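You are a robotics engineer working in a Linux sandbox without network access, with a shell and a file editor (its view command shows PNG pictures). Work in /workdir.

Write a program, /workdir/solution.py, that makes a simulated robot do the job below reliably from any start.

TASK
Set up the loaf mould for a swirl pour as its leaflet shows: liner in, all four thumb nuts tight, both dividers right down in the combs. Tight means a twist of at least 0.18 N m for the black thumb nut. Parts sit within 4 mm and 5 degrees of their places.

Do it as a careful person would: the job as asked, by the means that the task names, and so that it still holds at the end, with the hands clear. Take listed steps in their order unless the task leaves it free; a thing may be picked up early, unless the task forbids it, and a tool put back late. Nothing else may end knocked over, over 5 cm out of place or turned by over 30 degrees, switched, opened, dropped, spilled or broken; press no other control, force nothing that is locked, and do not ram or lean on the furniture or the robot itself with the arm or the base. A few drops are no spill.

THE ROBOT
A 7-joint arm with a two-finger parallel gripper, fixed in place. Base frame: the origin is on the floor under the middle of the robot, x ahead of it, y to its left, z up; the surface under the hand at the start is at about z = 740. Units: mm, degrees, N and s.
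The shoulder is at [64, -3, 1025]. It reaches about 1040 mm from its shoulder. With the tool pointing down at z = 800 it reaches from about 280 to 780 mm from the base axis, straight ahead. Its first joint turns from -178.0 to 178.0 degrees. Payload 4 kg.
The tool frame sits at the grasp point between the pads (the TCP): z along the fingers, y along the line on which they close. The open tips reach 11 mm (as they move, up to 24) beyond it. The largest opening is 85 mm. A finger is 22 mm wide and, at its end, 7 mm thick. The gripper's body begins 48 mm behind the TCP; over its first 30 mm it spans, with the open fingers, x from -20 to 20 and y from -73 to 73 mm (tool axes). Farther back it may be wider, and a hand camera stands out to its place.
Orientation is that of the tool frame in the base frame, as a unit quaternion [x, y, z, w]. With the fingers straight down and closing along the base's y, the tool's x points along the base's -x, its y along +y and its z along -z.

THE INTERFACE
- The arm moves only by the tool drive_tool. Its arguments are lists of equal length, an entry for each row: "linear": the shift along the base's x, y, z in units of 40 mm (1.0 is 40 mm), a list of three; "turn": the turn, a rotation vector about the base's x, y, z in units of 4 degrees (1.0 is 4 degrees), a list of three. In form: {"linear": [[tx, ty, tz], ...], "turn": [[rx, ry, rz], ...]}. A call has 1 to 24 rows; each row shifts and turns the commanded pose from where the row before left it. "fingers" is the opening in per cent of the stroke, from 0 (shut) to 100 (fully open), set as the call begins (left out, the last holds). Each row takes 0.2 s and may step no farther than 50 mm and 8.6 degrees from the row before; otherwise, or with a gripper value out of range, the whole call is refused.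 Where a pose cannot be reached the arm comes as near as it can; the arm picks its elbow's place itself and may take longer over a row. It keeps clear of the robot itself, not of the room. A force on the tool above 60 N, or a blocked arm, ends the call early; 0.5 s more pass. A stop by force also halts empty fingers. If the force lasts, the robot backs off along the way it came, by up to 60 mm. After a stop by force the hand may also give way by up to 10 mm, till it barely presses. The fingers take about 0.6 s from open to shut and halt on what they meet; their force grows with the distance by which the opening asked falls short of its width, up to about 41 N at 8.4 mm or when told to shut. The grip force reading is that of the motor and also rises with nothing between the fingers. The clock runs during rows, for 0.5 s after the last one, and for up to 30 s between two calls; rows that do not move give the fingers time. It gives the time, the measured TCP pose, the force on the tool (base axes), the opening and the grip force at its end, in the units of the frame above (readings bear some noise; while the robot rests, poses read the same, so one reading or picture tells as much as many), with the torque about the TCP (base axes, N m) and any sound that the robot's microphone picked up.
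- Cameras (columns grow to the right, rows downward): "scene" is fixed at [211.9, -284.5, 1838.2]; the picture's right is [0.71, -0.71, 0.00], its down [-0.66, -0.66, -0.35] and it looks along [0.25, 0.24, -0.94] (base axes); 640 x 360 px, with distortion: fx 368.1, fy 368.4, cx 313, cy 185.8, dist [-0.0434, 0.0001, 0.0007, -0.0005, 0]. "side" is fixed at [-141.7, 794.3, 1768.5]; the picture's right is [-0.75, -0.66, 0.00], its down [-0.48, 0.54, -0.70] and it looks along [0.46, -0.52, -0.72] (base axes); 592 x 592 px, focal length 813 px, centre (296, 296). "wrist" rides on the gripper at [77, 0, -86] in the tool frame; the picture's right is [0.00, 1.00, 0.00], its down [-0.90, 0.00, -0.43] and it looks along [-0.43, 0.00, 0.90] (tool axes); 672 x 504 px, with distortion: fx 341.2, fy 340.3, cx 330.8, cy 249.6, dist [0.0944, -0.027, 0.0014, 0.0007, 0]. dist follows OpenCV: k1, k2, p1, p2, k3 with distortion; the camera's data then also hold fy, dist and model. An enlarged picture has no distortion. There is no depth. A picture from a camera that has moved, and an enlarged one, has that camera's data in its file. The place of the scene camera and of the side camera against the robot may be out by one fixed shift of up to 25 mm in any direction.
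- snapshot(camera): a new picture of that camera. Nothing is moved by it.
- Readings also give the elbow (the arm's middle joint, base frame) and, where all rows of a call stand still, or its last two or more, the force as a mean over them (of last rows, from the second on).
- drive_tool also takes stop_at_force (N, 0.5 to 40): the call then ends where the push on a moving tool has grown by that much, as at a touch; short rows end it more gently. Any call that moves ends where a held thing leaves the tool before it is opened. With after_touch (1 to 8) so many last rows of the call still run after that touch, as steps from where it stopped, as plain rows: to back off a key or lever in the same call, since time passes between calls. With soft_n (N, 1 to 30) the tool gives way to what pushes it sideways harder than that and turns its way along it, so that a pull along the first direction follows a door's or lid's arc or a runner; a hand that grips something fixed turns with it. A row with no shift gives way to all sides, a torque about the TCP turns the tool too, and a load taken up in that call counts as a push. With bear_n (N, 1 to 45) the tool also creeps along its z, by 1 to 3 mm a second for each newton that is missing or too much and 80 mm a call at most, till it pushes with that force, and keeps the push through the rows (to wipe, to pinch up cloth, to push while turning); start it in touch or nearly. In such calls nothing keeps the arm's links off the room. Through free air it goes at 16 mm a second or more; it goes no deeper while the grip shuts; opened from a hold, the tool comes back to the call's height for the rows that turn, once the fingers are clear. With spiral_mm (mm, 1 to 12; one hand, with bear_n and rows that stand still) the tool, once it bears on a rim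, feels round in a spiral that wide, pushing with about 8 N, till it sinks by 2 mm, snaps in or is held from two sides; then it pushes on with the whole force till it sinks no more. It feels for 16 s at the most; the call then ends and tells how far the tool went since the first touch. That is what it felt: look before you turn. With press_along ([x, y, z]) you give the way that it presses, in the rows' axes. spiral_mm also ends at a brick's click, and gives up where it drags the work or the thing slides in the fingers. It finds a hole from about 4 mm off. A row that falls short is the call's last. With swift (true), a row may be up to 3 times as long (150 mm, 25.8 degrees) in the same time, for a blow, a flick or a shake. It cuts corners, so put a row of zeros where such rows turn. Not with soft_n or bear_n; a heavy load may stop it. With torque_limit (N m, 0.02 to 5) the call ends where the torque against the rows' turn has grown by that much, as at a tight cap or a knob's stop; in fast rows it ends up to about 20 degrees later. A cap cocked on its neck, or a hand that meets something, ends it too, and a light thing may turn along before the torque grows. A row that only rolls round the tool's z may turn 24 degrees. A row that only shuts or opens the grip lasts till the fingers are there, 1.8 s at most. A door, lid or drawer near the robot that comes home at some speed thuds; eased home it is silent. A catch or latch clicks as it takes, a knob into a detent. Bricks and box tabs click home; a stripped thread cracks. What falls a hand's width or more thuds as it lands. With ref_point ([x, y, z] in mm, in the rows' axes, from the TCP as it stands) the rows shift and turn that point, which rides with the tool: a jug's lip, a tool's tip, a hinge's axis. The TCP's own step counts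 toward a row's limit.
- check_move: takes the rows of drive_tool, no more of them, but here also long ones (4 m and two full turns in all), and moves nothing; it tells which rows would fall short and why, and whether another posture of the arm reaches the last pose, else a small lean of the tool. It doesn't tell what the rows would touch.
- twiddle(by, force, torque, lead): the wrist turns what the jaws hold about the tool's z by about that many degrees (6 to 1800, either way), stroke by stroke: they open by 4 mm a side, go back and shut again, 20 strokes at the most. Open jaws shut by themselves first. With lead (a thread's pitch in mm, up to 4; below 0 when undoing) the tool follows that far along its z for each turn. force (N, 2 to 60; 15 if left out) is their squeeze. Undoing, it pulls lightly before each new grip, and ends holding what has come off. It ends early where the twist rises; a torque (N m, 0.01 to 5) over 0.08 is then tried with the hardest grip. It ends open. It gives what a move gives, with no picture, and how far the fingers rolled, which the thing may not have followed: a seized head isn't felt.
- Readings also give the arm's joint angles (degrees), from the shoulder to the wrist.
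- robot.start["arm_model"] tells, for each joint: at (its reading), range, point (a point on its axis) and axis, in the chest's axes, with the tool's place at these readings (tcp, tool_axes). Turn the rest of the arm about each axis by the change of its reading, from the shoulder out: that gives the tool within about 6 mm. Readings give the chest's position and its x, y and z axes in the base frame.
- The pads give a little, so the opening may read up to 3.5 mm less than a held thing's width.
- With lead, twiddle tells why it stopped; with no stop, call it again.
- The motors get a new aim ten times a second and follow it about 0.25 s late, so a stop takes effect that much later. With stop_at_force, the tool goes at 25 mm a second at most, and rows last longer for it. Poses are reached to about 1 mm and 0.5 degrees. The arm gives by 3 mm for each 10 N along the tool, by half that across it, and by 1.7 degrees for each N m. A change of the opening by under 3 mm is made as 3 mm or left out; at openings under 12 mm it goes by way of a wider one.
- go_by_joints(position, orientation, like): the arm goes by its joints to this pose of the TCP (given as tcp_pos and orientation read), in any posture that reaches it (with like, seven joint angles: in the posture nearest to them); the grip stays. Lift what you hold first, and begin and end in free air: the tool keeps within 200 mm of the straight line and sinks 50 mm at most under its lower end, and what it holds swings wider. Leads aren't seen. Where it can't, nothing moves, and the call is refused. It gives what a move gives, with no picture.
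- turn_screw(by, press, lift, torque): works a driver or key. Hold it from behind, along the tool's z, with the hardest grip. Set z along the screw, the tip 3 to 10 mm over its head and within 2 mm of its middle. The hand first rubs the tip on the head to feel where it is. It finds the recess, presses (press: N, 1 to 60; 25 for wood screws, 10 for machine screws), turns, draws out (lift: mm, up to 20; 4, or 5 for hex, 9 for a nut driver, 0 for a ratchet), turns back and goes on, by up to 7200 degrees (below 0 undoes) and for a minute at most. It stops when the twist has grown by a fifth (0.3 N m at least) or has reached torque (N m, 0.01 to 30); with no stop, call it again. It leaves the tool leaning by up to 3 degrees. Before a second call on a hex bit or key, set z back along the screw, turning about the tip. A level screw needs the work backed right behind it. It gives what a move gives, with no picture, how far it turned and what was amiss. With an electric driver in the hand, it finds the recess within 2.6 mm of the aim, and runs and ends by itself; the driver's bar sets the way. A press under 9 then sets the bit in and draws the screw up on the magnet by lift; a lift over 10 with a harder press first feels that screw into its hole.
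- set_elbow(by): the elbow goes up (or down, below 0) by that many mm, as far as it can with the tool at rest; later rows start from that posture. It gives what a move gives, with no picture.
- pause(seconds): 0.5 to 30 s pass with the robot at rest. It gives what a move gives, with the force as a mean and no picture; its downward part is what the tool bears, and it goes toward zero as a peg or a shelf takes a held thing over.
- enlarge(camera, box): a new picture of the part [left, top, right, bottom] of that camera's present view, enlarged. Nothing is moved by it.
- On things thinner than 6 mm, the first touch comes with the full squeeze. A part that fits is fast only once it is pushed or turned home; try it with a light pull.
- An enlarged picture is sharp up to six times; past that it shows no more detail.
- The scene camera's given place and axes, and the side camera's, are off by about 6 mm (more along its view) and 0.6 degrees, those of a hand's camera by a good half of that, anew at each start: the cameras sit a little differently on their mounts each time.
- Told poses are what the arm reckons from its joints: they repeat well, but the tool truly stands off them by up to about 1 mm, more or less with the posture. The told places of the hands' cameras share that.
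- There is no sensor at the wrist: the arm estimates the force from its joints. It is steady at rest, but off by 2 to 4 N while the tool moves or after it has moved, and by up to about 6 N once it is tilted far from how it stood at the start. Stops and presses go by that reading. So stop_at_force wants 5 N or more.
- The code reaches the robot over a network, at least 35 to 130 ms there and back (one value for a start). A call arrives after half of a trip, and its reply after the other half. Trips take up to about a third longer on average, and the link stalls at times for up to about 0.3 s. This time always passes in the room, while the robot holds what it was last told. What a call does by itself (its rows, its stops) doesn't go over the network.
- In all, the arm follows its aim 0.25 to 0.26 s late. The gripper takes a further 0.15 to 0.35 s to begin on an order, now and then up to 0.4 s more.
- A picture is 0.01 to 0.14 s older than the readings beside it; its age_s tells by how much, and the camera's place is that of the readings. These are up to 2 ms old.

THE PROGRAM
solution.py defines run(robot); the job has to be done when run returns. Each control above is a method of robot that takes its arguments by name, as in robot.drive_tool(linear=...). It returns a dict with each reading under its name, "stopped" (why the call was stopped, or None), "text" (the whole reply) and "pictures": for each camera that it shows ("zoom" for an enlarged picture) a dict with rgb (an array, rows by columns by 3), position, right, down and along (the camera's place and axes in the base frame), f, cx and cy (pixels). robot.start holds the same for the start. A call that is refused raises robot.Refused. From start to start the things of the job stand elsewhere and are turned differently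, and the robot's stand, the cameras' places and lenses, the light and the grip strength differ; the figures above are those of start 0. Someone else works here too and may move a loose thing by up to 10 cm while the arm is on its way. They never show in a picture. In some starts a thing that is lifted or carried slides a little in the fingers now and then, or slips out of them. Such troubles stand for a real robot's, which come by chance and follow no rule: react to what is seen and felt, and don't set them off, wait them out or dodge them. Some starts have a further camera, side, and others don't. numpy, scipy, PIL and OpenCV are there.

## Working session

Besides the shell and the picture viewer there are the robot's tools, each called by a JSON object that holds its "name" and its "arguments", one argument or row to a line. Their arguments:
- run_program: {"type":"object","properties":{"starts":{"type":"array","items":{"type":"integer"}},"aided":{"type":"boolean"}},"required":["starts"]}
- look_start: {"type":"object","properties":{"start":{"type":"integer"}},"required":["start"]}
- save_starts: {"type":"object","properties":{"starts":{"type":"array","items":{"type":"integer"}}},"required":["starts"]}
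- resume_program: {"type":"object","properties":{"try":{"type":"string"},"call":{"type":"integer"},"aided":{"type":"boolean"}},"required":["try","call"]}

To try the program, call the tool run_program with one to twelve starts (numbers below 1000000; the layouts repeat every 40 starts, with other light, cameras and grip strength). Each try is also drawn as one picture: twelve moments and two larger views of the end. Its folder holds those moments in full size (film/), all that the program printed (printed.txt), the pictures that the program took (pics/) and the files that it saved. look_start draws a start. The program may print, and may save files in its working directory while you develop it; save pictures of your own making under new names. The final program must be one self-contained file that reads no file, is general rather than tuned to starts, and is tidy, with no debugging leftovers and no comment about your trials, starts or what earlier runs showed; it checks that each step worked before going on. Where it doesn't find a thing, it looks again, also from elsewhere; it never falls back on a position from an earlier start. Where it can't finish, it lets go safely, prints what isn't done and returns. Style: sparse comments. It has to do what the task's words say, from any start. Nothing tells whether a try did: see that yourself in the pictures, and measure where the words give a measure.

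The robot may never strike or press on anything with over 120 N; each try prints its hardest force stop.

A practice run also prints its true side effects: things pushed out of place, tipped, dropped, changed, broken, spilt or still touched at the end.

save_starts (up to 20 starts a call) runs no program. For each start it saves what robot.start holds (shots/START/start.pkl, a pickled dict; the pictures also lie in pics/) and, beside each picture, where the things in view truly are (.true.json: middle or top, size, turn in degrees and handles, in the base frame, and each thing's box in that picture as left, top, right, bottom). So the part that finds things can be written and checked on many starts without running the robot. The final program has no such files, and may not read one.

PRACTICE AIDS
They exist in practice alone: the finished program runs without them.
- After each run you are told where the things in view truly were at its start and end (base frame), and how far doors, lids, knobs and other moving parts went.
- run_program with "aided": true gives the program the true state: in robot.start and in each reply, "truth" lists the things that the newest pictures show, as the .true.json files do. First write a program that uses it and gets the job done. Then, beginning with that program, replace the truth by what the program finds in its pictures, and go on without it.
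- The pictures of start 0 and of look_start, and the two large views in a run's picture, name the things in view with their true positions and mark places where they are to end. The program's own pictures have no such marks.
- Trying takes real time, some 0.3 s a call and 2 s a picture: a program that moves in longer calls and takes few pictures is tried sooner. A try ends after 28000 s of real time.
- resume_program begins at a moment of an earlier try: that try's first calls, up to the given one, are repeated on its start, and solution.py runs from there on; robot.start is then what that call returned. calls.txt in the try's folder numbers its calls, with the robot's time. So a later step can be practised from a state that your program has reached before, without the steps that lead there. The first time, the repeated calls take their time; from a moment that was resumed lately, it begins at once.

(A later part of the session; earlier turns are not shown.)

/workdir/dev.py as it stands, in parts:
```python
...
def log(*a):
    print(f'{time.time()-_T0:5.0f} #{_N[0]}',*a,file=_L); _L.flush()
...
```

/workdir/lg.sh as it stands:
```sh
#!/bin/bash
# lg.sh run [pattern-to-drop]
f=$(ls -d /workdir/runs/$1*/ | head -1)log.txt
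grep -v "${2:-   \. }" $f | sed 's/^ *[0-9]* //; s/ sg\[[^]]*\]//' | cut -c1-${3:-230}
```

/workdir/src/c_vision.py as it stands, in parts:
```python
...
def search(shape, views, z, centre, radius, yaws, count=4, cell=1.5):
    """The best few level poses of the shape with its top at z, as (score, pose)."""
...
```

{"name": "run_program", "arguments": {
  "starts": [0,3,16,21,22,25,29,42,45,47],
  "aided": true
}}

```text
start 0: the program ran to its end; ended at 824 s after 434 calls; force stops 0; side effects: none; picture: runs/027_start0/film.png
truly, at the start (base frame, mm): grooved mould base middle [476.0, -32.0, 798.0], turned -95.0 degrees; purple mould liner middle [452.0, -275.0, 787.0], turned -90.0 degrees; long mould wall middle [419.0, 380.0, 789.0], turned 1.0 degrees; short mould wall middle [356.0, 186.0, 785.0], turned -89.0 degrees; red comb clamp middle [369.0, -373.0, 758.0], turned -90.0 degrees; swirl divider middle [420.0, 284.0, 801.0], turned 1.0 degrees; long mould wall middle [419.0, 330.0, 789.0], turned 1.0 degrees; short mould wall middle [486.0, 188.0, 785.0], turned -89.0 degrees; red comb clamp middle [535.0, -373.0, 758.0], turned -90.0 degrees; swirl divider middle [420.0, 239.0, 801.0], turned 1.0 degrees; black thumb nut middle [364.0, -438.0, 758.0], turned -76.0 degrees; black thumb nut middle [417.0, -447.0, 758.0], turned 0.0 degrees; black thumb nut middle [499.0, -483.0, 752.0], turned 162.0 degrees; black thumb nut middle [558.0, -487.0, 750.0], turned -63.0 degrees; slotted parts board middle [420.0, 282.0, 753.0], turned -89.0 degrees
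truly, at the end (base frame, mm): grooved mould base middle [477.0, -32.0, 798.0], turned -95.0 degrees; purple mould liner middle [475.0, -30.0, 796.0], turned -5.0 degrees; long mould wall middle [437.0, -28.0, 790.0], turned -95.0 degrees; short mould wall middle [465.0, -155.0, 794.0], turned -96.0 degrees; red comb clamp middle [466.0, -152.0, 840.0], turned 85.0 degrees; swirl divider middle [420.0, 284.0, 801.0], turned 1.0 degrees; long mould wall middle [516.0, -36.0, 790.0], turned 85.0 degrees; short mould wall middle [489.0, 91.0, 794.0], turned -95.0 degrees; red comb clamp middle [489.0, 89.0, 836.0], turned -95.0 degrees; swirl divider middle [420.0, 239.0, 801.0], turned 1.0 degrees; black thumb nut middle [364.0, -438.0, 758.0], turned -76.0 degrees; black thumb nut middle [416.0, -447.0, 758.0], turned 0.0 degrees; black thumb nut middle [499.0, -483.0, 752.0], turned 162.0 degrees; black thumb nut middle [522.0, -172.0, 850.0], turned 54.0 degrees; fittings board middle [452.0, -350.0, 745.0], turned -90.0 degrees
Stopped: a thumb nut does not go over its rod. Not done: first two thumb nuts, last two thumb nuts, first divider, second divider.

start 3: the program ran to its end; ended at 1769 s after 672 calls; force stops 0; side effects: none; picture: runs/027_start3/film.png
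truly, at the start (base frame, mm): grooved mould base middle [453.0, -121.0, 798.0], turned -99.0 degrees; purple mould liner middle [443.0, -369.0, 787.0], turned -88.0 degrees; long mould wall middle [516.0, 304.0, 789.0], turned -5.0 degrees; short mould wall middle [436.0, 117.0, 785.0], turned -95.0 degrees; red comb clamp middle [364.0, -470.0, 758.0], turned -88.0 degrees; swirl divider middle [508.0, 208.0, 801.0], turned -5.0 degrees; long mould wall middle [512.0, 254.0, 789.0], turned -5.0 degrees; short mould wall middle [565.0, 106.0, 785.0], turned -95.0 degrees; red comb clamp middle [530.0, -463.0, 758.0], turned -88.0 degrees; swirl divider middle [505.0, 163.0, 801.0], turned -5.0 degrees; black thumb nut middle [354.0, -567.0, 758.0], turned 14.0 degrees; black thumb nut middle [437.0, -562.0, 758.0], turned -128.0 degrees; black thumb nut middle [500.0, -578.0, 749.0], turned -147.0 degrees; black thumb nut middle [593.0, -537.0, 758.0], turned 114.0 degrees; loaf mould leaflet middle [791.0, 90.0, 873.0], turned -90.0 degrees; slotted parts board middle [508.0, 206.0, 753.0], turned -95.0 degrees
truly, at the end (base frame, mm): grooved mould base middle [451.0, -122.0, 798.0], turned -98.0 degrees; purple mould liner middle [452.0, -122.0, 796.0], turned 172.0 degrees; long mould wall middle [411.0, -117.0, 790.0], turned -98.0 degrees; short mould wall middle [433.0, -244.0, 794.0], turned -98.0 degrees; red comb clamp middle [432.0, -242.0, 836.0], turned 82.0 degrees; swirl divider middle [508.0, 208.0, 801.0], turned -5.0 degrees; long mould wall middle [490.0, -127.0, 790.0], turned 82.0 degrees; short mould wall middle [468.0, 1.0, 794.0], turned -98.0 degrees; red comb clamp middle [467.0, -3.0, 836.0], turned -98.0 degrees; swirl divider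 middle [456.0, -134.0, 853.0], turned -103.0 degrees; black thumb nut middle [527.0, 4.0, 850.0], turned -6.0 degrees; black thumb nut middle [413.0, 21.0, 850.0], turned -95.0 degrees; black thumb nut middle [488.0, -264.0, 850.0], turned -124.0 degrees; black thumb nut middle [374.0, -247.0, 850.0], turned 100.0 degrees; slotted parts board middle [509.0, 204.0, 753.0], turned -95.0 degrees; loaf mould leaflet middle [791.0, 90.0, 873.0], turned -90.0 degrees
Stopped: the divider does not go in. Not done: first divider, second divider.

start 16: the program ran to its end; ended at 1747 s after 683 calls; force stops 0; side effects: none; picture: runs/027_start16/film.png
truly, at the start (base frame, mm): grooved mould base middle [470.0, -135.0, 798.0], turned -94.0 degrees; purple mould liner middle [445.0, -379.0, 787.0], turned -87.0 degrees; long mould wall middle [495.0, 289.0, 789.0], turned 5.0 degrees; short mould wall middle [448.0, 91.0, 785.0], turned -85.0 degrees; red comb clamp middle [368.0, -481.0, 758.0], turned -87.0 degrees; swirl divider middle [504.0, 193.0, 801.0], turned 5.0 degrees; long mould wall middle [500.0, 239.0, 789.0], turned 5.0 degrees; short mould wall middle [577.0, 103.0, 785.0], turned -85.0 degrees; red comb clamp middle [563.0, -468.0, 758.0], turned 99.0 degrees; swirl divider middle [508.0, 148.0, 801.0], turned 5.0 degrees; black thumb nut middle [347.0, -597.0, 753.0], turned -1.0 degrees; black thumb nut middle [422.0, -577.0, 758.0], turned -49.0 degrees; black thumb nut middle [518.0, -585.0, 750.0], turned 66.0 degrees; black thumb nut middle [565.0, -582.0, 750.0], turned -8.0 degrees; slotted parts board middle [504.0, 191.0, 753.0], turned -85.0 degrees
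truly, at the end (base frame, mm): grooved mould base middle [469.0, -135.0, 798.0], turned -94.0 degrees; purple mould liner middle [470.0, -135.0, 796.0], turned 176.0 degrees; long mould wall middle [430.0, -132.0, 790.0], turned -94.0 degrees; short mould wall middle [460.0, -258.0, 794.0], turned -94.0 degrees; red comb clamp middle [461.0, -255.0, 836.0], turned 86.0 degrees; swirl divider middle [460.0, -134.0, 814.0], turned -94.0 degrees; long mould wall middle [508.0, -137.0, 790.0], turned 86.0 degrees; short mould wall middle [478.0, -11.0, 794.0], turned -94.0 degrees; red comb clamp middle [478.0, -15.0, 836.0], turned -95.0 degrees; swirl divider middle [476.0, -136.0, 814.0], turned -94.0 degrees; black thumb nut middle [517.0, -274.0, 850.0], turned -137.0 degrees; black thumb nut middle [421.0, 5.0, 850.0], turned 1.0 degrees; black thumb nut middle [537.0, -4.0, 850.0], turned -47.0 degrees; black thumb nut middle [401.0, -266.0, 850.0], turned 60.0 degrees; fittings board middle [450.0, -454.0, 745.0], turned -87.0 degrees
The mould is set up.

start 21: the program ran to its end; ended at 1949 s after 787 calls; force stops 0; side effects: none; picture: runs/027_start21/film.png
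truly, at the start (base frame, mm): grooved mould base middle [457.0, -34.0, 798.0], turned -87.0 degrees; purple mould liner middle [461.0, -278.0, 787.0], turned -87.0 degrees; long mould wall middle [515.0, 402.0, 789.0], turned -7.0 degrees; short mould wall middle [427.0, 218.0, 785.0], turned -97.0 degrees; red comb clamp middle [384.0, -379.0, 758.0], turned -87.0 degrees; swirl divider middle [503.0, 307.0, 801.0], turned -7.0 degrees; long mould wall middle [509.0, 352.0, 789.0], turned -7.0 degrees; short mould wall middle [556.0, 203.0, 785.0], turned -97.0 degrees; red comb clamp middle [549.0, -371.0, 758.0], turned -87.0 degrees; swirl divider middle [498.0, 262.0, 801.0], turned -7.0 degrees; black thumb nut middle [383.0, -513.0, 747.0], turned 29.0 degrees; black thumb nut middle [443.0, -477.0, 758.0], turned -158.0 degrees; black thumb nut middle [509.0, -437.0, 758.0], turned -87.0 degrees; black thumb nut middle [591.0, -493.0, 753.0], turned 1.0 degrees; slotted parts board middle [503.0, 305.0, 753.0], turned -97.0 degrees; loaf mould leaflet middle [791.0, 190.0, 873.0], turned -90.0 degrees
truly, at the end (base frame, mm): grooved mould base middle [456.0, -35.0, 798.0], turned -87.0 degrees; purple mould liner middle [456.0, -36.0, 796.0], turned -177.0 degrees; long mould wall middle [417.0, -37.0, 790.0], turned -87.0 degrees; short mould wall middle [463.0, -158.0, 794.0], turned -87.0 degrees; red comb clamp middle [463.0, -156.0, 836.0], turned 93.0 degrees; swirl divider middle [447.0, -36.0, 814.0], turned -87.0 degrees; long mould wall middle [496.0, -33.0, 790.0], turned 93.0 degrees; short mould wall middle [450.0, 89.0, 794.0], turned -87.0 degrees; red comb clamp middle [450.0, 86.0, 836.0], turned -87.0 degrees; swirl divider middle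 [463.0, -35.0, 814.0], turned -87.0 degrees; black thumb nut middle [391.0, 97.0, 850.0], turned 10.0 degrees; black thumb nut middle [405.0, -173.0, 850.0], turned -140.0 degrees; black thumb nut middle [521.0, -167.0, 850.0], turned -152.0 degrees; black thumb nut middle [507.0, 103.0, 850.0], turned 51.0 degrees; fittings board middle [465.0, -353.0, 745.0], turned -87.0 degrees
The mould is set up.

start 22: the program ran to its end; ended at 374 s after 249 calls; force stops 0; side effects: none; picture: runs/027_start22/film.png
truly, at the start (base frame, mm): grooved mould base middle [534.0, -120.0, 798.0], turned -93.0 degrees; purple mould liner middle [541.0, -365.0, 787.0], turned -89.0 degrees; long mould wall middle [523.0, 304.0, 789.0], turned 5.0 degrees; short mould wall middle [474.0, 107.0, 785.0], turned -85.0 degrees; red comb clamp middle [460.0, -464.0, 758.0], turned -89.0 degrees; swirl divider middle [530.0, 208.0, 801.0], turned 5.0 degrees; long mould wall middle [527.0, 254.0, 789.0], turned 5.0 degrees; short mould wall middle [603.0, 117.0, 785.0], turned -85.0 degrees; red comb clamp middle [675.0, -542.0, 758.0], turned 179.0 degrees; swirl divider middle [534.0, 163.0, 801.0], turned 5.0 degrees; black thumb nut middle [401.0, -565.0, 758.0], turned -139.0 degrees; black thumb nut middle [487.0, -528.0, 758.0], turned -45.0 degrees; black thumb nut middle [563.0, -524.0, 758.0], turned 21.0 degrees; black thumb nut middle [614.0, -530.0, 758.0], turned -11.0 degrees; slotted parts board middle [531.0, 207.0, 753.0], turned -85.0 degrees
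truly, at the end (base frame, mm): grooved mould base middle [534.0, -120.0, 798.0], turned -93.0 degrees; purple mould liner middle [535.0, -121.0, 796.0], turned 177.0 degrees; long mould wall middle [494.0, -118.0, 790.0], turned -93.0 degrees; short mould wall middle [528.0, -244.0, 794.0], turned -94.0 degrees; red comb clamp middle [528.0, -241.0, 836.0], turned 87.0 degrees; swirl divider middle [530.0, 208.0, 801.0], turned 5.0 degrees; long mould wall middle [573.0, -122.0, 790.0], turned 87.0 degrees; short mould wall middle [539.0, 4.0, 794.0], turned -93.0 degrees; red comb clamp middle [675.0, -542.0, 758.0], turned 179.0 degrees; swirl divider middle [534.0, 163.0, 801.0], turned 5.0 degrees; black thumb nut middle [401.0, -565.0, 758.0], turned -139.0 degrees; black thumb nut middle [487.0, -528.0, 758.0], turned -45.0 degrees; black thumb nut middle [563.0, -524.0, 758.0], turned 21.0 degrees; black thumb nut middle [614.0, -530.0, 758.0], turned -11.0 degrees; slotted parts board middle [531.0, 207.0, 753.0], turned -85.0 degrees
Stopped: no comb in sight. Not done: second comb, first two thumb nuts, last two thumb nuts, first divider, second divider.

start 25: the program ran to its end; ended at 1854 s after 779 calls; force stops 0; side effects: none; picture: runs/027_start25/film.png
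truly, at the start (base frame, mm): grooved mould base middle [511.0, -121.0, 798.0], turned -90.0 degrees; purple mould liner middle [522.0, -363.0, 787.0], turned -91.0 degrees; long mould wall middle [508.0, 302.0, 789.0], turned -2.0 degrees; short mould wall middle [436.0, 111.0, 785.0], turned -92.0 degrees; red comb clamp middle [438.0, -459.0, 758.0], turned -91.0 degrees; swirl divider middle [504.0, 205.0, 801.0], turned -2.0 degrees; long mould wall middle [506.0, 252.0, 789.0], turned -2.0 degrees; short mould wall middle [566.0, 107.0, 785.0], turned -92.0 degrees; red comb clamp middle [604.0, -461.0, 758.0], turned -91.0 degrees; swirl divider middle [503.0, 160.0, 801.0], turned -2.0 degrees; black thumb nut middle [408.0, -601.0, 747.0], turned 20.0 degrees; black thumb nut middle [459.0, -538.0, 758.0], turned -16.0 degrees; black thumb nut middle [526.0, -540.0, 758.0], turned -175.0 degrees; black thumb nut middle [632.0, -575.0, 749.0], turned -76.0 degrees; fittings board middle [521.0, -438.0, 745.0], turned -91.0 degrees
truly, at the end (base frame, mm): grooved mould base middle [509.0, -124.0, 798.0], turned -90.0 degrees; purple mould liner middle [508.0, -125.0, 796.0], turned 180.0 degrees; long mould wall middle [470.0, -123.0, 790.0], turned -90.0 degrees; short mould wall middle [509.0, -247.0, 794.0], turned -90.0 degrees; red comb clamp middle [509.0, -245.0, 836.0], turned 90.0 degrees; swirl divider middle [500.0, -130.0, 852.0], turned -90.0 degrees; long mould wall middle [549.0, -124.0, 790.0], turned 90.0 degrees; short mould wall middle [510.0, 0.0, 794.0], turned -90.0 degrees; red comb clamp middle [510.0, -3.0, 836.0], turned -90.0 degrees; swirl divider middle [520.0, -124.0, 814.0], turned -90.0 degrees; black thumb nut middle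 [566.0, -260.0, 850.0], turned -89.0 degrees; black thumb nut middle [452.0, 12.0, 850.0], turned 11.0 degrees; black thumb nut middle [568.0, 11.0, 850.0], turned -152.0 degrees; black thumb nut middle [450.0, -259.0, 850.0], turned -147.0 degrees; fittings board middle [521.0, -438.0, 745.0], turned -91.0 degrees
Stopped: the divider is out of reach. Not done: second divider.

start 29: the program ran to its end; ended at 1825 s after 741 calls; force stops 0; side effects: none; picture: runs/027_start29/film.png
truly, at the start (base frame, mm): grooved mould base middle [554.0, -81.0, 798.0], turned -90.0 degrees; purple mould liner middle [549.0, -326.0, 787.0], turned -93.0 degrees; long mould wall middle [565.0, 353.0, 789.0], turned -7.0 degrees; short mould wall middle [477.0, 169.0, 785.0], turned -97.0 degrees; red comb clamp middle [462.0, -419.0, 758.0], turned -93.0 degrees; swirl divider middle [553.0, 258.0, 801.0], turned -7.0 degrees; long mould wall middle [559.0, 304.0, 789.0], turned -7.0 degrees; short mould wall middle [606.0, 154.0, 785.0], turned -97.0 degrees; red comb clamp middle [628.0, -427.0, 758.0], turned -93.0 degrees; swirl divider middle [548.0, 213.0, 801.0], turned -7.0 degrees; black thumb nut middle [402.0, -517.0, 758.0], turned -71.0 degrees; black thumb nut middle [551.0, -535.0, 752.0], turned 53.0 degrees; black thumb nut middle [609.0, -507.0, 758.0], turned -174.0 degrees; black thumb nut middle [686.0, -503.0, 758.0], turned 143.0 degrees; slotted parts board middle [553.0, 256.0, 753.0], turned -97.0 degrees
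truly, at the end (base frame, mm): grooved mould base middle [554.0, -81.0, 798.0], turned -89.0 degrees; purple mould liner middle [552.0, -79.0, 796.0], turned -179.0 degrees; long mould wall middle [514.0, -82.0, 790.0], turned -89.0 degrees; short mould wall middle [555.0, -205.0, 794.0], turned -89.0 degrees; red comb clamp middle [555.0, -201.0, 836.0], turned 90.0 degrees; swirl divider middle [544.0, -83.0, 858.0], turned -89.0 degrees; long mould wall middle [593.0, -81.0, 790.0], turned 91.0 degrees; short mould wall middle [553.0, 43.0, 794.0], turned -89.0 degrees; red comb clamp middle [553.0, 41.0, 836.0], turned -89.0 degrees; swirl divider middle [564.0, -79.0, 814.0], turned -89.0 degrees; black thumb nut middle [494.0, 54.0, 850.0], turned -32.0 degrees; black thumb nut middle [610.0, 55.0, 850.0], turned 62.0 degrees; black thumb nut middle [497.0, -217.0, 850.0], turned -161.0 degrees; black thumb nut middle [613.0, -216.0, 850.0], turned 91.0 degrees; loaf mould leaflet middle [851.0, 146.0, 873.0], turned -91.0 degrees; slotted parts board middle [553.0, 256.0, 753.0], turned -97.0 degrees
Stopped: could not take the divider. Not done: second divider.

start 42: the program ran to its end; ended at 1784 s after 675 calls; force stops 0; side effects: none; picture: runs/027_start42/film.png
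truly, at the start (base frame, mm): grooved mould base middle [468.0, -40.0, 798.0], turned -88.0 degrees; purple mould liner middle [424.0, -285.0, 787.0], turned -87.0 degrees; long mould wall middle [425.0, 388.0, 789.0], turned -1.0 degrees; short mould wall middle [356.0, 197.0, 785.0], turned -91.0 degrees; red comb clamp middle [347.0, -387.0, 758.0], turned -87.0 degrees; swirl divider middle [423.0, 292.0, 801.0], turned -1.0 degrees; long mould wall middle [424.0, 338.0, 789.0], turned -1.0 degrees; short mould wall middle [486.0, 194.0, 785.0], turned -91.0 degrees; red comb clamp middle [513.0, -378.0, 758.0], turned -87.0 degrees; swirl divider middle [422.0, 247.0, 801.0], turned -1.0 degrees; black thumb nut middle [306.0, -457.0, 758.0], turned 175.0 degrees; black thumb nut middle [399.0, -459.0, 758.0], turned 3.0 degrees; black thumb nut middle [470.0, -479.0, 758.0], turned -1.0 degrees; black thumb nut middle [553.0, -434.0, 758.0], turned 100.0 degrees; loaf mould leaflet middle [758.0, 267.0, 873.0], turned -78.0 degrees; carton leaflet middle [791.0, -250.0, 873.0], turned -90.0 degrees
truly, at the end (base frame, mm): grooved mould base middle [467.0, -41.0, 798.0], turned -87.0 degrees; purple mould liner middle [468.0, -42.0, 796.0], turned -177.0 degrees; long mould wall middle [427.0, -43.0, 790.0], turned -87.0 degrees; short mould wall middle [473.0, -164.0, 794.0], turned -87.0 degrees; red comb clamp middle [472.0, -161.0, 836.0], turned 92.0 degrees; swirl divider middle [422.0, 294.0, 801.0], turned -1.0 degrees; long mould wall middle [506.0, -39.0, 790.0], turned 93.0 degrees; short mould wall middle [461.0, 83.0, 794.0], turned -87.0 degrees; red comb clamp middle [461.0, 80.0, 836.0], turned -86.0 degrees; swirl divider middle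 [473.0, -44.0, 868.0], turned -86.0 degrees; black thumb nut middle [402.0, 92.0, 850.0], turned -143.0 degrees; black thumb nut middle [518.0, 97.0, 850.0], turned -15.0 degrees; black thumb nut middle [415.0, -179.0, 850.0], turned 3.0 degrees; black thumb nut middle [531.0, -173.0, 850.0], turned 38.0 degrees; slotted parts board middle [423.0, 291.0, 753.0], turned -91.0 degrees; loaf mould leaflet middle [758.0, 267.0, 873.0], turned -78.0 degrees
Stopped: the divider does not go in. Not done: first divider, second divider.

start 45: the program ran to its end; ended at 1792 s after 730 calls; force stops 0; side effects: none; picture: runs/027_start45/film.png
truly, at the start (base frame, mm): grooved mould base middle [572.0, -130.0, 798.0], turned -90.0 degrees; purple mould liner middle [552.0, -375.0, 787.0], turned -90.0 degrees; long mould wall middle [526.0, 275.0, 789.0], turned 0.0 degrees; short mould wall middle [463.0, 81.0, 785.0], turned -90.0 degrees; red comb clamp middle [469.0, -473.0, 758.0], turned -90.0 degrees; swirl divider middle [527.0, 179.0, 801.0], turned 0.0 degrees; long mould wall middle [526.0, 225.0, 789.0], turned 0.0 degrees; short mould wall middle [593.0, 82.0, 785.0], turned -90.0 degrees; red comb clamp middle [635.0, -473.0, 758.0], turned -90.0 degrees; swirl divider middle [527.0, 133.0, 801.0], turned 0.0 degrees; black thumb nut middle [447.0, -547.0, 758.0], turned 0.0 degrees; black thumb nut middle [509.0, -559.0, 758.0], turned 80.0 degrees; black thumb nut middle [565.0, -554.0, 758.0], turned -111.0 degrees; black thumb nut middle [612.0, -568.0, 758.0], turned -6.0 degrees; slotted parts board middle [527.0, 177.0, 753.0], turned -90.0 degrees
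truly, at the end (base frame, mm): grooved mould base middle [571.0, -130.0, 798.0], turned -90.0 degrees; purple mould liner middle [572.0, -131.0, 796.0], turned -180.0 degrees; long mould wall middle [531.0, -131.0, 790.0], turned -89.0 degrees; short mould wall middle [572.0, -254.0, 794.0], turned -89.0 degrees; red comb clamp middle [572.0, -251.0, 836.0], turned 91.0 degrees; swirl divider middle [562.0, -131.0, 814.0], turned -90.0 degrees; long mould wall middle [611.0, -130.0, 790.0], turned 90.0 degrees; short mould wall middle [571.0, -7.0, 794.0], turned -89.0 degrees; red comb clamp middle [571.0, -10.0, 836.0], turned -90.0 degrees; swirl divider middle [578.0, -131.0, 814.0], turned -90.0 degrees; black thumb nut middle [514.0, -266.0, 850.0], turned -18.0 degrees; black thumb nut middle [630.0, -266.0, 850.0], turned 27.0 degrees; black thumb nut middle [512.0, 5.0, 850.0], turned -79.0 degrees; black thumb nut middle [628.0, 5.0, 850.0], turned 100.0 degrees; fittings board middle [552.0, -450.0, 745.0], turned -90.0 degrees; slotted parts board middle [527.0, 180.0, 753.0], turned -89.0 degrees
The mould is set up.

start 47: the program ran to its end; ended at 277 s after 187 calls; force stops 0; side effects: none; picture: runs/027_start47/film.png
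truly, at the start (base frame, mm): grooved mould base middle [530.0, 16.0, 798.0], turned -90.0 degrees; purple mould liner middle [584.0, -236.0, 787.0], turned -95.0 degrees; long mould wall middle [577.0, 446.0, 789.0], turned -1.0 degrees; short mould wall middle [509.0, 254.0, 785.0], turned -91.0 degrees; red comb clamp middle [492.0, -325.0, 758.0], turned -95.0 degrees; swirl divider middle [575.0, 350.0, 801.0], turned -1.0 degrees; long mould wall middle [576.0, 396.0, 789.0], turned -1.0 degrees; short mould wall middle [639.0, 252.0, 785.0], turned -91.0 degrees; red comb clamp middle [658.0, -341.0, 758.0], turned -95.0 degrees; swirl divider middle [575.0, 305.0, 801.0], turned -1.0 degrees; black thumb nut middle [414.0, -401.0, 758.0], turned -158.0 degrees; black thumb nut middle [520.0, -400.0, 758.0], turned 178.0 degrees; black thumb nut middle [577.0, -415.0, 758.0], turned -24.0 degrees; black thumb nut middle [652.0, -419.0, 758.0], turned -17.0 degrees; fittings board middle [577.0, -311.0, 745.0], turned -95.0 degrees
truly, at the end (base frame, mm): grooved mould base middle [530.0, 16.0, 798.0], turned -90.0 degrees; purple mould liner middle [584.0, -236.0, 787.0], turned -95.0 degrees; long mould wall middle [491.0, 17.0, 790.0], turned -91.0 degrees; short mould wall middle [528.0, -108.0, 794.0], turned -92.0 degrees; red comb clamp middle [492.0, -325.0, 758.0], turned -95.0 degrees; swirl divider middle [578.0, 347.0, 801.0], turned -1.0 degrees; long mould wall middle [570.0, 15.0, 790.0], turned 89.0 degrees; short mould wall middle [605.0, 215.0, 760.0], turned 89.0 degrees; red comb clamp middle [658.0, -341.0, 758.0], turned -95.0 degrees; swirl divider middle [577.0, 308.0, 801.0], turned -1.0 degrees; black thumb nut middle [414.0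, -401.0, 758.0], turned -158.0 degrees; black thumb nut middle [520.0, -400.0, 758.0], turned 178.0 degrees; black thumb nut middle [577.0, -415.0, 758.0], turned -24.0 degrees; black thumb nut middle [652.0, -419.0, 758.0], turned -17.0 degrees; slotted parts board middle [577.0, 350.0, 753.0], turned -91.0 degrees
Stopped: the short wall is out of reach. Not done: second short wall, liner, first comb, second comb, first two thumb nuts, last two thumb nuts, first divider, second divider.
```

```bash
cd /workdir; for s in 3 25 29 42 16; do echo "== $s"; ./lg.sh 027_start$s '   \. \|cand\|  mould' 150 | sed -n '/hover divider/,$p' | grep -v 'SAVE' | sed 's/size divider //' | head -${N:-34}; done
```

```text
== 3
#577 hover divider [506.85 168.63 850.48 y175.53 t0.02] sh0.98/0.92/58
#584 grip [-45.93  -0.17  -9.03][   0.     -0.13 -179.98] 0.77/0.67/30 TRUTH [-2.9  0.2 -2.9] tilt 3/0.1
#587 grip [-46.53  -0.2   -8.98][   0.     -0.21 -179.89] 0.80/0.77/30 TRUTH [-3.1 -0.5 -3.4] tilt 3/0.1
#587 REL [ 0.75 -0.02 85.63][0.17 0.02 0.07]
#589 height 76.50398484442005
#590 height spiral 50.36623262985205
#591 height push 50.440750055224356
#599 placed divider [ 0.   -1.   -0.57][ 0.   -0.01  0.02] [461.24 -123.64 862.50 y81.68 t0.07] sh0.01/0.01/94 TRUTH [-8.6  1.  40.5] tilt 23/0.1
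#609 hover divider [509.79 201.27 850.10 y175.54 t0.04] sh0.91/0.95/58
#616 grip [-45.69   0.02  -9.08][   0.      0.09 -179.96] 0.87/0.77/30 TRUTH [-4.2  0.3 -3.1] tilt 4/0.1
#619 grip [-45.73   0.1   -9.09][  0.02  -0.25 179.9 ] 0.90/0.83/30 TRUTH [-5.   0.4 -3.5] tilt 3/0.9
#619 REL [-0.39 -0.46 87.64][-0.31 -0.76 -0.42]
#621 height 78.62522819015183
#622 height spiral 78.0757958759194
#625 grip [-45.47  -0.    -9.06][  0.01  -0.25 179.9 ] 0.90/0.80/30 TRUTH [-1.2  0.3  1. ] tilt 1/0.4
#628 grip [-45.43   0.04  -9.06][  0.01  -0.34 179.88] 0.90/0.80/30 TRUTH [-1.3  0.4  0.8] tilt 1/0.5
#628 REL [-0.33 -0.08 86.39][-0.27 -0.36  0.13]
#630 height 78.35773250694515
#631 height spiral 77.7487976857993
#634 grip [-44.61  -0.06  -9.06][  0.05  -0.27 179.86] 1.00/1.00/30 TRUTH [-0.4  1.   1.2] tilt 0/0.2
#637 grip [-44.58   0.08  -9.07][  0.09  -0.41 179.88] 0.97/0.93/30 TRUTH [-0.3  0.4  1.2] tilt 1/0.3
#637 REL [-0.36 -0.18 85.97][-0.2  -0.21 -0.05]
#639 height 77.87213435957278
#640 height spiral 77.0113946542948
#643 grip [-44.58  -0.06  -9.05][  0.14  -0.33 179.88] 1.00/1.00/30 TRUTH [-0.6  0.4  1.3] tilt 0/0.1
#646 grip [-44.58   0.01  -9.05][  0.18  -0.39 179.88] 0.97/0.93/30 TRUTH [-1.   0.8  1.5] tilt 1/0.2
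#646 REL [ 0.28 -0.32 85.66][-0.08 -0.14  0.17]
#648 height 77.73303508688915
#649 height spiral 76.95315764478985
#652 grip [-44.69  -0.11  -9.04][  0.24  -0.32 179.88] 1.00/1.00/30 TRUTH [-0.1  0.3  2. ] tilt 1/0.3
#655 grip [-44.6   -0.03  -9.03][  0.26  -0.37 179.97] 0.97/0.93/30 TRUTH [-1.   0.8  2.6] tilt 0/0.2
#655 REL [ 0.42 -0.48 85.4 ][-0.1  -0.18 -0.04]
#657 height 76.98691092418062
#658 height spiral 76.85376624826642
== 25
#694 hover divider [503.12 161.93 849.29 y178.14 t0.02] sh0.98/0.99/55
#701 grip [-44.08  -0.35  -9.07][ -0.06   0.06 179.82] 1.00/1.00/30 TRUTH [ 0.4 -0.2  1.5] tilt 0/0.3
#704 grip [-44.02  -0.45  -9.01][ -0.12   0.06 179.89] 1.00/1.00/30 TRUTH [0.5 0.2 2.4] tilt 0/0.3
#704 REL [-0.25  0.58 86.52][-0.09 -0.23  0.18]
#706 height 0.5872114468020868
#714 placed divider [ 0.1  -0.16  1.  ][-0.04  0.11 -0.2 ] [520.00 -124.46 862.03 y89.64 t0.09] sh0.78/0.84/94 TRUTH [0.4 0.1 2. ] tilt 0/0.1
#724 hover divider [506.84 207.10 849.43 y178.15 t0.02] sh0.84/0.69/55
#731 grip [-45.57  -0.36  -9.05][ -0.01   0.07 179.83] 0.83/0.67/30 TRUTH [-0.8 -0.3 -4.2] tilt 4/0.1
#734 grip [-45.93  -0.46  -9.04][  0.03   0.07 179.9 ] 0.90/0.80/30 TRUTH [-0.7 -0.5 -4.6] tilt 4/0.2
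#734 REL [ 0.42  0.38 86.39][ 0.06 -0.06  0.1 ]
#736 height 76.48985070386587
#737 height spiral 51.318039314087855
#738 height push 51.25323471749985
#746 placed divider [-0.    0.42  0.23][-0.   -0.04  0.07] [499.28 -124.72 861.93 y89.96 t0.13] sh0.20/0.14/94 TRUTH [  0.6 -20.7   2.1] tilt 0/0.1
#776 TROUBLE the divider is out of reach
== 29
#618 hover divider [548.24 214.78 850.75 y173.14 t0.06] sh1.00/1.00/55
#625 grip [-44.78  -0.19  -9.05][ -0.05   0.12 179.98] 0.83/0.83/30 TRUTH [-1.2  0.  -0. ] tilt 1/0.4
#628 grip [-44.69  -0.23  -9.  ][   0.12   -0.15 -179.95] 0.83/0.83/30 TRUTH [-0.2  0.5 -0.6] tilt 0/0.2
#628 REL [-0.07  0.03 86.3 ][-0.17 -0.19  0.03]
#630 height 0.6903165831235185
#638 placed divider [-0.42 -0.22  1.16][-0.11 -0.07 -0.17] [564.55 -80.56 864.18 y90.48 t0.14] sh0.86/0.90/96 TRUTH [-0.4  0.7 -0.2] tilt 0/0.1
#648 hover divider [553.80 259.47 851.24 y173.16 t0.12] sh0.98/0.99/58
#655 grip [-44.87  -0.21  -9.11][  0.06   0.14 179.96] 0.83/0.83/30 TRUTH [ 0.  -0.2 -0.9] tilt 0/0.2
#658 grip [-44.83  -0.26  -9.13][  -0.13   -0.18 -179.96] 0.83/0.83/30 TRUTH [-0.5 -0.  -0.8] tilt 0/0.3
#658 REL [-0.47  0.48 86.28][ 0.17 -0.19  0.21]
#660 height 58.87225916187191
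#661 height push 37.90520550854137
#669 placed divider [0.   0.1  1.53][0.   0.19 0.21] [544.24 -80.22 864.57 y90.84 t0.25] sh0.15/0.11/94 TRUTH [  1.1 -19.8  -0.6] tilt 0/0.2
#679 hover divider [365.23 13.50 851.19 y89.83 t0.01] sh0.00/0.00/58
#690 hover divider [367.27 5.99 851.19 y89.67 t0.01] sh0.02/0.01/55
#707 hover divider [365.70 -277.07 851.15 y90.13 t0.02] sh0.02/0.01/58
#718 hover divider [366.59 114.00 851.20 y89.77 t0.01] sh0.04/0.03/55
#729 hover divider [364.71 72.66 851.17 y89.92 t0.01] sh0.02/0.01/58
#740 hover divider [723.81 232.75 840.22 y88.02 t0.02] sh0.09/0.06/55
#740 TROUBLE could not take the divider
== 42
#581 hover divider [423.52 248.50 851.33 y-0.84 t0.10] sh0.98/0.89/53
#588 grip [-45.39  -0.1   -9.09][ 0.   -0.   -0.09] 0.78/0.67/18 TRUTH [-1.2  0.3  0.1] tilt 0/0.1
#591 grip [-45.57  -0.13  -9.08][ 0.   -0.   -0.08] 0.72/0.58/18 TRUTH [-0.6  0.7 -0.2] tilt 0/0.4
#591 REL [-0.05 -0.29 86.05][0.33 0.11 0.17]
#593 height 63.27417924266226
#594 height push 48.551145910697414
#602 placed divider [0. 0. 0.][0. 0. 0.] [476.36 -39.66 863.01 y-87.18 t0.03] sh0.00/0.00/90 TRUTH [ 4.4  1.4 55. ] tilt 8/0.0
#612 hover divider [422.89 293.55 850.76 y-0.86 t0.06] sh0.94/0.96/53
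#619 grip [-45.13  -0.1   -9.13][ 0.    0.02 -0.17] 1.00/1.00/18 TRUTH [ 1.  -0.1  0.1] tilt 0/0.1
#622 grip [-45.03  -0.09  -9.14][ 0.    0.04 -0.21] 0.89/0.88/18 TRUTH [0.9 0.1 0.1] tilt 1/0.2
#622 REL [ 0.36  0.14 85.63][ 0.08 -0.1  -0.02]
#624 height 78.28243921300486
#625 height spiral 78.49648482759204
#628 grip [-45.19  -0.05  -9.15][ 0.    0.04 -0.21] 0.83/0.75/18 TRUTH [ 0.6 -0.2  0.3] tilt 0/0.2
#631 grip [-45.08  -0.06  -9.14][ 0.    0.   -0.17] 1.00/1.00/18 TRUTH [1.1 0.7 0.4] tilt 1/0.6
#631 REL [ 0.76  0.27 85.49][ 0.33 -0.46 -0.2 ]
#633 height 78.55701654624428
#634 height spiral 77.85221764696925
#637 grip [-45.24  -0.07  -9.15][-0.  -0.  -0.2] 0.72/0.67/18 TRUTH [1.1 0.6 0.3] tilt 0/0.4
#640 grip [-45.22  -0.07  -9.14][-0.   -0.02 -0.15] 0.83/0.75/18 TRUTH [0.6 0.6 0.8] tilt 0/0.1
#640 REL [-0.25  1.   85.99][-0.02 -0.03 -0.19]
#642 height 78.26160137212645
#643 height spiral 78.26404736949107
#646 grip [-45.19  -0.07  -9.14][-0.   -0.04 -0.19] 0.89/0.88/18 TRUTH [0.7 0.5 0.7] tilt 0/0.4
#649 grip [-45.13  -0.08  -9.12][-0.   -0.08 -0.19] 1.00/1.00/18 TRUTH [ 0.8 -0.2  0.7] tilt 1/0.3
#649 REL [-0.29  0.17 85.96][ 0.32  0.09 -0.  ]
#651 height 78.03345065697366
#652 height spiral 78.09651369538201
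#655 grip [-45.1   -0.08  -9.11][-0.   -0.12 -0.25] 1.00/1.00/18 TRUTH [0.8 0.2 0.7] tilt 1/0.5
#658 grip [-45.17  -0.05  -9.09][-0.   -0.15 -0.17] 0.94/0.96/18 TRUTH [0.6 0.6 0.9] tilt 0/0.1
#658 REL [-0.42  0.63 85.8 ][ 0.06 -0.04 -0.19]
#660 height 78.71196457351195
#661 height spiral 78.27251230874177
#664 grip [-45.43  -0.05  -9.11][-0.   -0.14 -0.21] 0.72/0.67/18 TRUTH [1.  0.5 1.3] tilt 1/0.6
== 16
#632 hover divider [507.48 149.52 851.24 y5.29 t0.11] sh0.91/0.95/58
#639 grip [-44.95   0.16  -9.07][ 0.09 -0.03  0.03] 0.87/0.93/30 TRUTH [ 0.4 -0.  -0.3] tilt 0/0.2
#642 grip [-44.9    0.27  -9.03][ 0.22 -0.08 -0.02] 1.00/1.00/30 TRUTH [-0.5 -0.5 -1. ] tilt 0/0.1
#642 REL [-0.39 -0.12 86.21][-0.07 -0.13 -0.02]
#644 height 1.9463565433065213
#652 placed divider [ 0.65 -0.11  1.32][ 0.15 -0.12 -0.26] [479.57 -136.54 864.14 y-94.28 t0.13] sh0.79/0.85/98 TRUTH [-0.5 -0.7 -0.1] tilt 0/0.1
#662 hover divider [503.07 195.44 850.95 y5.42 t0.05] sh1.00/1.00/58
#669 grip [-44.6    0.05  -9.13][-0.    0.04  0.09] 1.00/1.00/18 TRUTH [-0.5 -0.5  0.4] tilt 0/0.1
#672 grip [-44.55   0.05  -9.15][-0.    0.08  0.09] 1.00/1.00/18 TRUTH [-0.1 -0.8  0.3] tilt 0/0.1
#672 REL [-0.41 -0.26 85.84][ 0.01  0.02 -0.13]
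#674 height 1.2355568943955006
#682 placed divider [-0.07  0.12  0.99][ 0.17 -0.13 -0.06] [459.85 -134.35 863.70 y-94.06 t0.17] sh0.86/0.90/98 TRUTH [-0.4 -0.   0.3] tilt 0/0.2
```

```bash
cd /workdir && cat > st.py <<'EOF'
import sys,re,glob
for d in sorted(glob.glob(f'runs/{sys.argv[1]}_start*'),key=lambda s:int(s.split('start')[1])):
    out=[]; 
    for l in open(d+'/log.txt'):
        w=l.split()[2:]
        if not w: continue
        if w[0]=='hover' and w[1][0].isalpha(): out.append('|'+w[1][:2].upper())
        elif w[0]=='plan': out.append('|n')
        elif w[0]=='lay': out.append('flip')
        elif w[0]=='height': out.append((w[1][0] if len(w)>2 else '')+f'{float(w[-1]):.0f}')
        elif w[0]=='placed':
            m=re.search(r'sh([\d.]+)',l); out.append('=' if float(m.group(1))>.6 else '=?'+m.group(1))
        elif w[0] in('SLIPPED','TROUBLE','REFUSED'): out.append(w[0])
        elif w[0]=='turned' and len(sys.argv)>2: out.append(f"t{w[2][1:]}:{float(w[3]):.0f}"+('!' if 'torque' in l else ''))
    print(d.split('start')[1],' '.join(out))
EOF
python3 st.py 027 t
```

```text
0 |LO 0 = |LO -0 = |SH 0 = |SH -0 = |LI 9 = |CO 6 s-1 = |CO 7 s-0 = |n flip |n 7 t.1:960 t.1:720 t.1:645 |n 9 s9 10 s10 10 s9 14 s10 10 s9 TROUBLE
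3 |LO 0 = |LO 4 p3 = |SH -1 = |SH -0 = |LI 9 = |CO -0 = |CO -0 = |n 6 t.1:960 t.1:720 t.1:121 |n 7 t.1:980 t.1:669 t.1:531! t.32:325 t.32:35! t.32:11! t.32:21! = |n 5 t.1:960 t.1:772 |n 14 s6 t.1:990 t.1:735 t.1:422! t.32:390 t.32:42! t.32:22! t.32:22! = |DI 77 s50 p50 =?0.01 |DI 79 s78 78 s78 78 s77 78 s77 77 s77 77 s76 TROUBLE
16 |LO -1 = |LO 0 = |SH 0 = |SH -0 = |LI 9 = |CO -0 = |CO 7 s-1 = |n flip |n 7 t.1:950 t.1:900 t.1:249 |n flip |n 6 t.1:980 t.1:900 t.1:277 t.1:11! t.32:161! t.32:0! t.32:22! = |n 6 t.1:970 t.1:899 |n 6 t.1:990 t.1:811 t.1:361! t.32:338! t.32:21! t.32:17! = |DI 2 = |DI 1 =
21 |LO 0 = |LO 0 = |SH 0 = |SH -0 = |LI 9 = |CO 7 s-1 = |CO -0 = |n |n 7 t.1:960 t.1:900 t.1:175 |n 7 t.1:980 t.1:720 t.1:476 t.1:2! t.32:112 t.32:2! t.32:2! t.32:47! t.32:2! = |n flip |n flip |n 7 t.1:970 t.1:900 t.1:97 |n flip |n flip |n 7 t.1:990 t.1:720 t.1:286 t.1:170! t.32:193! t.32:22! t.32:41! t.32:21! = |DI 1 = |DI 0 =
22 |LO 0 = |LO 1 = |SH 3 p3 = |SH 0 = |LI 9 = |CO -0 = TROUBLE
25 |LO SLIPPED |LO 1 = |LO 1 = |SH -0 = |SH 4 p4 = |LI 9 = |CO -1 = |CO 8 s-1 = |n flip |n flip REFUSED REFUSED |n 6 t.1:950 t.1:900 t.1:131 |n flip |n 13 s5 t.1:980 t.1:720 t.1:477! t.1:2! t.32:179! t.32:1! t.32:41! t.32:1! = |n 7 t.1:970 t.1:647 |n 6 t.1:980 t.1:622 t.1:582! t.32:488 t.32:48! t.32:2! t.32:2! = |DI 1 = |DI 76 s51 p51 =?0.20 TROUBLE
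29 |LO -1 = |LO 0 = |SH -0 = |SH -0 = |LI 8 = |CO 3 s-1 = |CO 7 s-1 = |n 7 t.1:950 t.1:900 t.1:260 |n 7 t.1:970 t.1:900 t.1:110 t.1:166! t.32:152! t.32:2! t.32:55! t.32:11! = |n flip |n 15 s7 t.1:950 t.1:900 t.1:316 |n 6 t.1:970 t.1:900 t.1:229 t.1:28! t.32:1! t.32:55! t.32:2! = |DI 1 = |DI 59 p38 =?0.15 |DI |DI |DI |DI |DI |DI TROUBLE
42 |LO 0 = |LO 0 = |SH -0 = |SH 1 = |LI 8 = |CO 6 s-1 = |CO 7 s-1 = |n 6 t.1:960 t.1:720 t.1:402 |n 7 t.1:990 t.1:890 t.1:283! t.1:15! t.32:119! t.32:1! t.32:36! = |n 14 s7 t.1:970 t.1:720 t.1:260 |n 6 t.1:990 t.1:720 t.1:150 t.1:309! t.32:215! t.32:16! t.32:2! = |DI 63 p49 =?0.00 |DI 78 s78 79 s78 78 s78 78 s78 79 s78 78 s78 TROUBLE
45 |LO 0 = |LO SLIPPED |LO 0 = |SH -0 = |SH 0 = |LI 9 = |CO -0 = |CO 0 = |n 6 t.1:940 t.1:720 t.1:343 |n 6 t.1:960 t.1:720 t.1:391 t.1:99! t.32:205! t.32:16! t.32:1! = |n SLIPPED |n flip |n flip |n 6 t.1:950 t.1:900 |n 6 t.1:980 t.1:720 t.1:56 t.1:382! t.32:306! t.32:15! t.32:1! = |DI 1 = |DI 0 =
47 |LO 5 p5 = |LO 1 = |LO 3 p3 = |SH 0 = |SH |SH SLIPPED TROUBLE
```

```bash
cd /workdir && ./lg.sh 027_start47 'cand\|  mould' 220 | grep -B7 -A1 SLIPPED | sed 's/ M .* g / g /'; grep -h 'TRUTH' runs/027*/log.txt | grep -v 'divider\|placed' | python3 -c "
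import sys,re,numpy as np
for l in sys.stdin:
    m=re.search(r'TRUTH \[(.*)\] tilt (\d+)/([\d.]+)',l)
    if not m: continue
    v=np.array(m.group(1).split(),float)
    if 'held' in l: continue
    if abs(v).max()>2.2 or abs(float(m.group(2))-float(m.group(3)))>1.6: print(l[6:].strip()[:150])
" | head -30; ./lg.sh 027_start0 '   \. \|cand' 170 | sed -n '/SAVE done5/,/SAVE done7/p' | grep -v 'mould\|SAVE' | head -24; ./lg.sh 027_start22 | grep cand | tail -40 | sort -t' ' -k7 | grep -v 'sh0.[0-4]' | cut -c1-100
```

```text
#173 hover short wall [640.03 253.49 819.68 y178.53 t0.11] sh0.86/0.90/42
#174    . drive 2 [  0.77   0.58 -40.78] {'fingers': 28.235294117647058} t 261.1 p 640.0 254.0 852.8 F 2.1 0.7 0.4 g 24.0 0.1 j 23 54 -2 57 1 70 -26
#175    . drive 1 [  0.07   0.28 -29.38] {'stop_at_force': 10} t 262.8 p 639.9 254.4 823.5 F 0.8 1.1 2.1 g 24.0 0.0 j 23 56 -2 59 1 65 -26
#176    . drive 1 [0. 0. 0.] {'fingers': 0.0} t 264.0 p 639.9 254.6 823.7 F 0.9 -0.3 2.5 g 12.0 30.7 j 23 55 -2 60 1 65 -26
#177    . drive 3 [ 0.  0. 30.] {} t 265.2 p 640.2 254.0 853.5 F 1.1 0.5 -0.3 g 12.0 30.6 j 23 53 -2 58 1 68 -26
#177 SAVE held3 177
#178    . drive 8 [-109.35 -114.06   90.96] {} t 266.5 p 620.3 235.3 954.2 F 2.4 0.6 -0.4 g 0.0 23.2 j 22 45 -2 56 1 79 -25 stopped in row 4: the held thing left the tool; the commande
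#178 SLIPPED short wall
#180    . drive 1 [0.   0.   5.14] {} t 269.8 p 620.0 235.0 959.3 F 1.3 1.5 0.0 g 0.0 23.4 j 22 45 -2 55 1 80 -25
#109 size short wall grip [ 0.86 -0.2  -4.45][-0.    0.03 -0.1 ] 0.83/0.83/29 TRUTH [-1.4  0.3 -3.7] tilt 0/0.6
#112 size short wall grip [ 0.99 -0.26 -4.47][ 0.    0.06 -0.16] 0.66/0.67/29 TRUTH [-1.1  0.1 -3.9] tilt 0/0.2
#160 size short wall grip [ 0.34 -0.45 -4.31][ -0.     0.   179.87] 0.37/0.37/30 TRUTH [ 0.4 -0.7 -3.6] tilt 0/0.1
#163 size short wall grip [ 1.4  -0.58 -4.42][  0.    0.  179.9] 0.53/0.53/30 TRUTH [ 1.7 -0.9 -2.5] tilt 0/0.1
#255 size comb grip [ -1.83  14.06 -10.76][ 0.44 10.28  0.05] 0.95/0.98/105 TRUTH [-1.   0.3  2.7] tilt 0/0.5
#258 size comb grip [ -1.81  14.   -10.53][ 0.92 10.23  0.03] 0.96/0.98/105 TRUTH [-0.7  0.5  2.5] tilt 1/0.7
#49 size long wall grip [-45.5    0.15  -4.22][0.   0.02 0.15] 0.76/0.59/37 TRUTH [ 3.2  0.1 -0. ] tilt 1/0.4
#52 size long wall grip [-45.66   0.13  -4.06][0.   0.01 0.14] 0.73/0.53/37 TRUTH [ 3.4 -0.4  0.1] tilt 1/0.4
#106 size long wall grip [-44.55   0.27  -4.06][   0.01    0.   -179.87] 0.74/0.58/38 TRUTH [-1.  -0.1 -2.9] tilt 3/0.2
#195 hover comb [369.58 -358.47 764.29 y-0.00 t0.17] sh0.95/0.97/180
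#203 size comb grip [ -0.44 -14.19  -9.56][ -0.01   1.37 179.92] 0.96/0.98/110 TRUTH [ 0.2 -0.7  0.1] tilt 0/0.8
#206 size comb grip [ -0.47 -14.18  -9.47][  0.06   2.15 179.93] 0.99/1.00/110 TRUTH [-0.6 -0.9  0.5] tilt 1/0.5
#206 REL [ 0.35 -0.12 34.37][0.46 0.23 0.06]
#208 height 6.482228595901347
#209 height spiral -0.5761231250198477
#217 placed comb [ 0.31 -0.24 -0.72][ 0.85  0.01 -0.43] [463.26 -166.54 842.72 y174.14 t0.87] sh0.84/0.89/260 TRUTH [-0.2 -0.2  0.5] tilt 0/0.9
#228 hover comb [534.76 -358.52 764.51 y0.08 t0.20] sh0.99/0.98/180
#235 size comb grip [ 0.08 14.44 -9.67][ 0.56 -0.04  0.06] 0.89/0.93/112 TRUTH [-0.4  0.8 -0.4] tilt 0/0.7
#238 size comb grip [ 0.02 14.43 -9.78][1.23 0.03 0.07] 0.94/0.96/114 TRUTH [-0.2 -0.   0.8] tilt 1/0.7
#238 REL [-0.54 -0.16 34.31][0.66 0.08 0.  ]
#240 height 6.845809639304591
#241 height spiral -0.05296058570844764
#249 placed comb [ 0.87  0.65 -0.37][1.17 0.   0.4 ] [489.83 102.99 842.87 y-4.98 t1.20] sh0.86/0.92/273 TRUTH [0.4 0.3 0.4] tilt 0/1.2
#224   cand comb 11 0.27 [533.33 -224.07 765.64 y169.24 t0.02] sh0.79/0.81/14
#224   cand comb 0 0.27 [533.84 -201.72 754.65 y-174.13 t0.00] sh1.00/1.00/3
#224   cand comb 0 0.77 [690.29 -546.27 756.02 y-91.65 t0.30] sh0.50/0.55/215
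#242   cand comb 11 0.81 [688.74 -541.35 766.34 y-91.51 t0.15] sh0.66/0.63/385
#224   cand comb 11 0.82 [688.72 -541.35 766.12 y-90.97 t0.19] sh0.63/0.60/205
```

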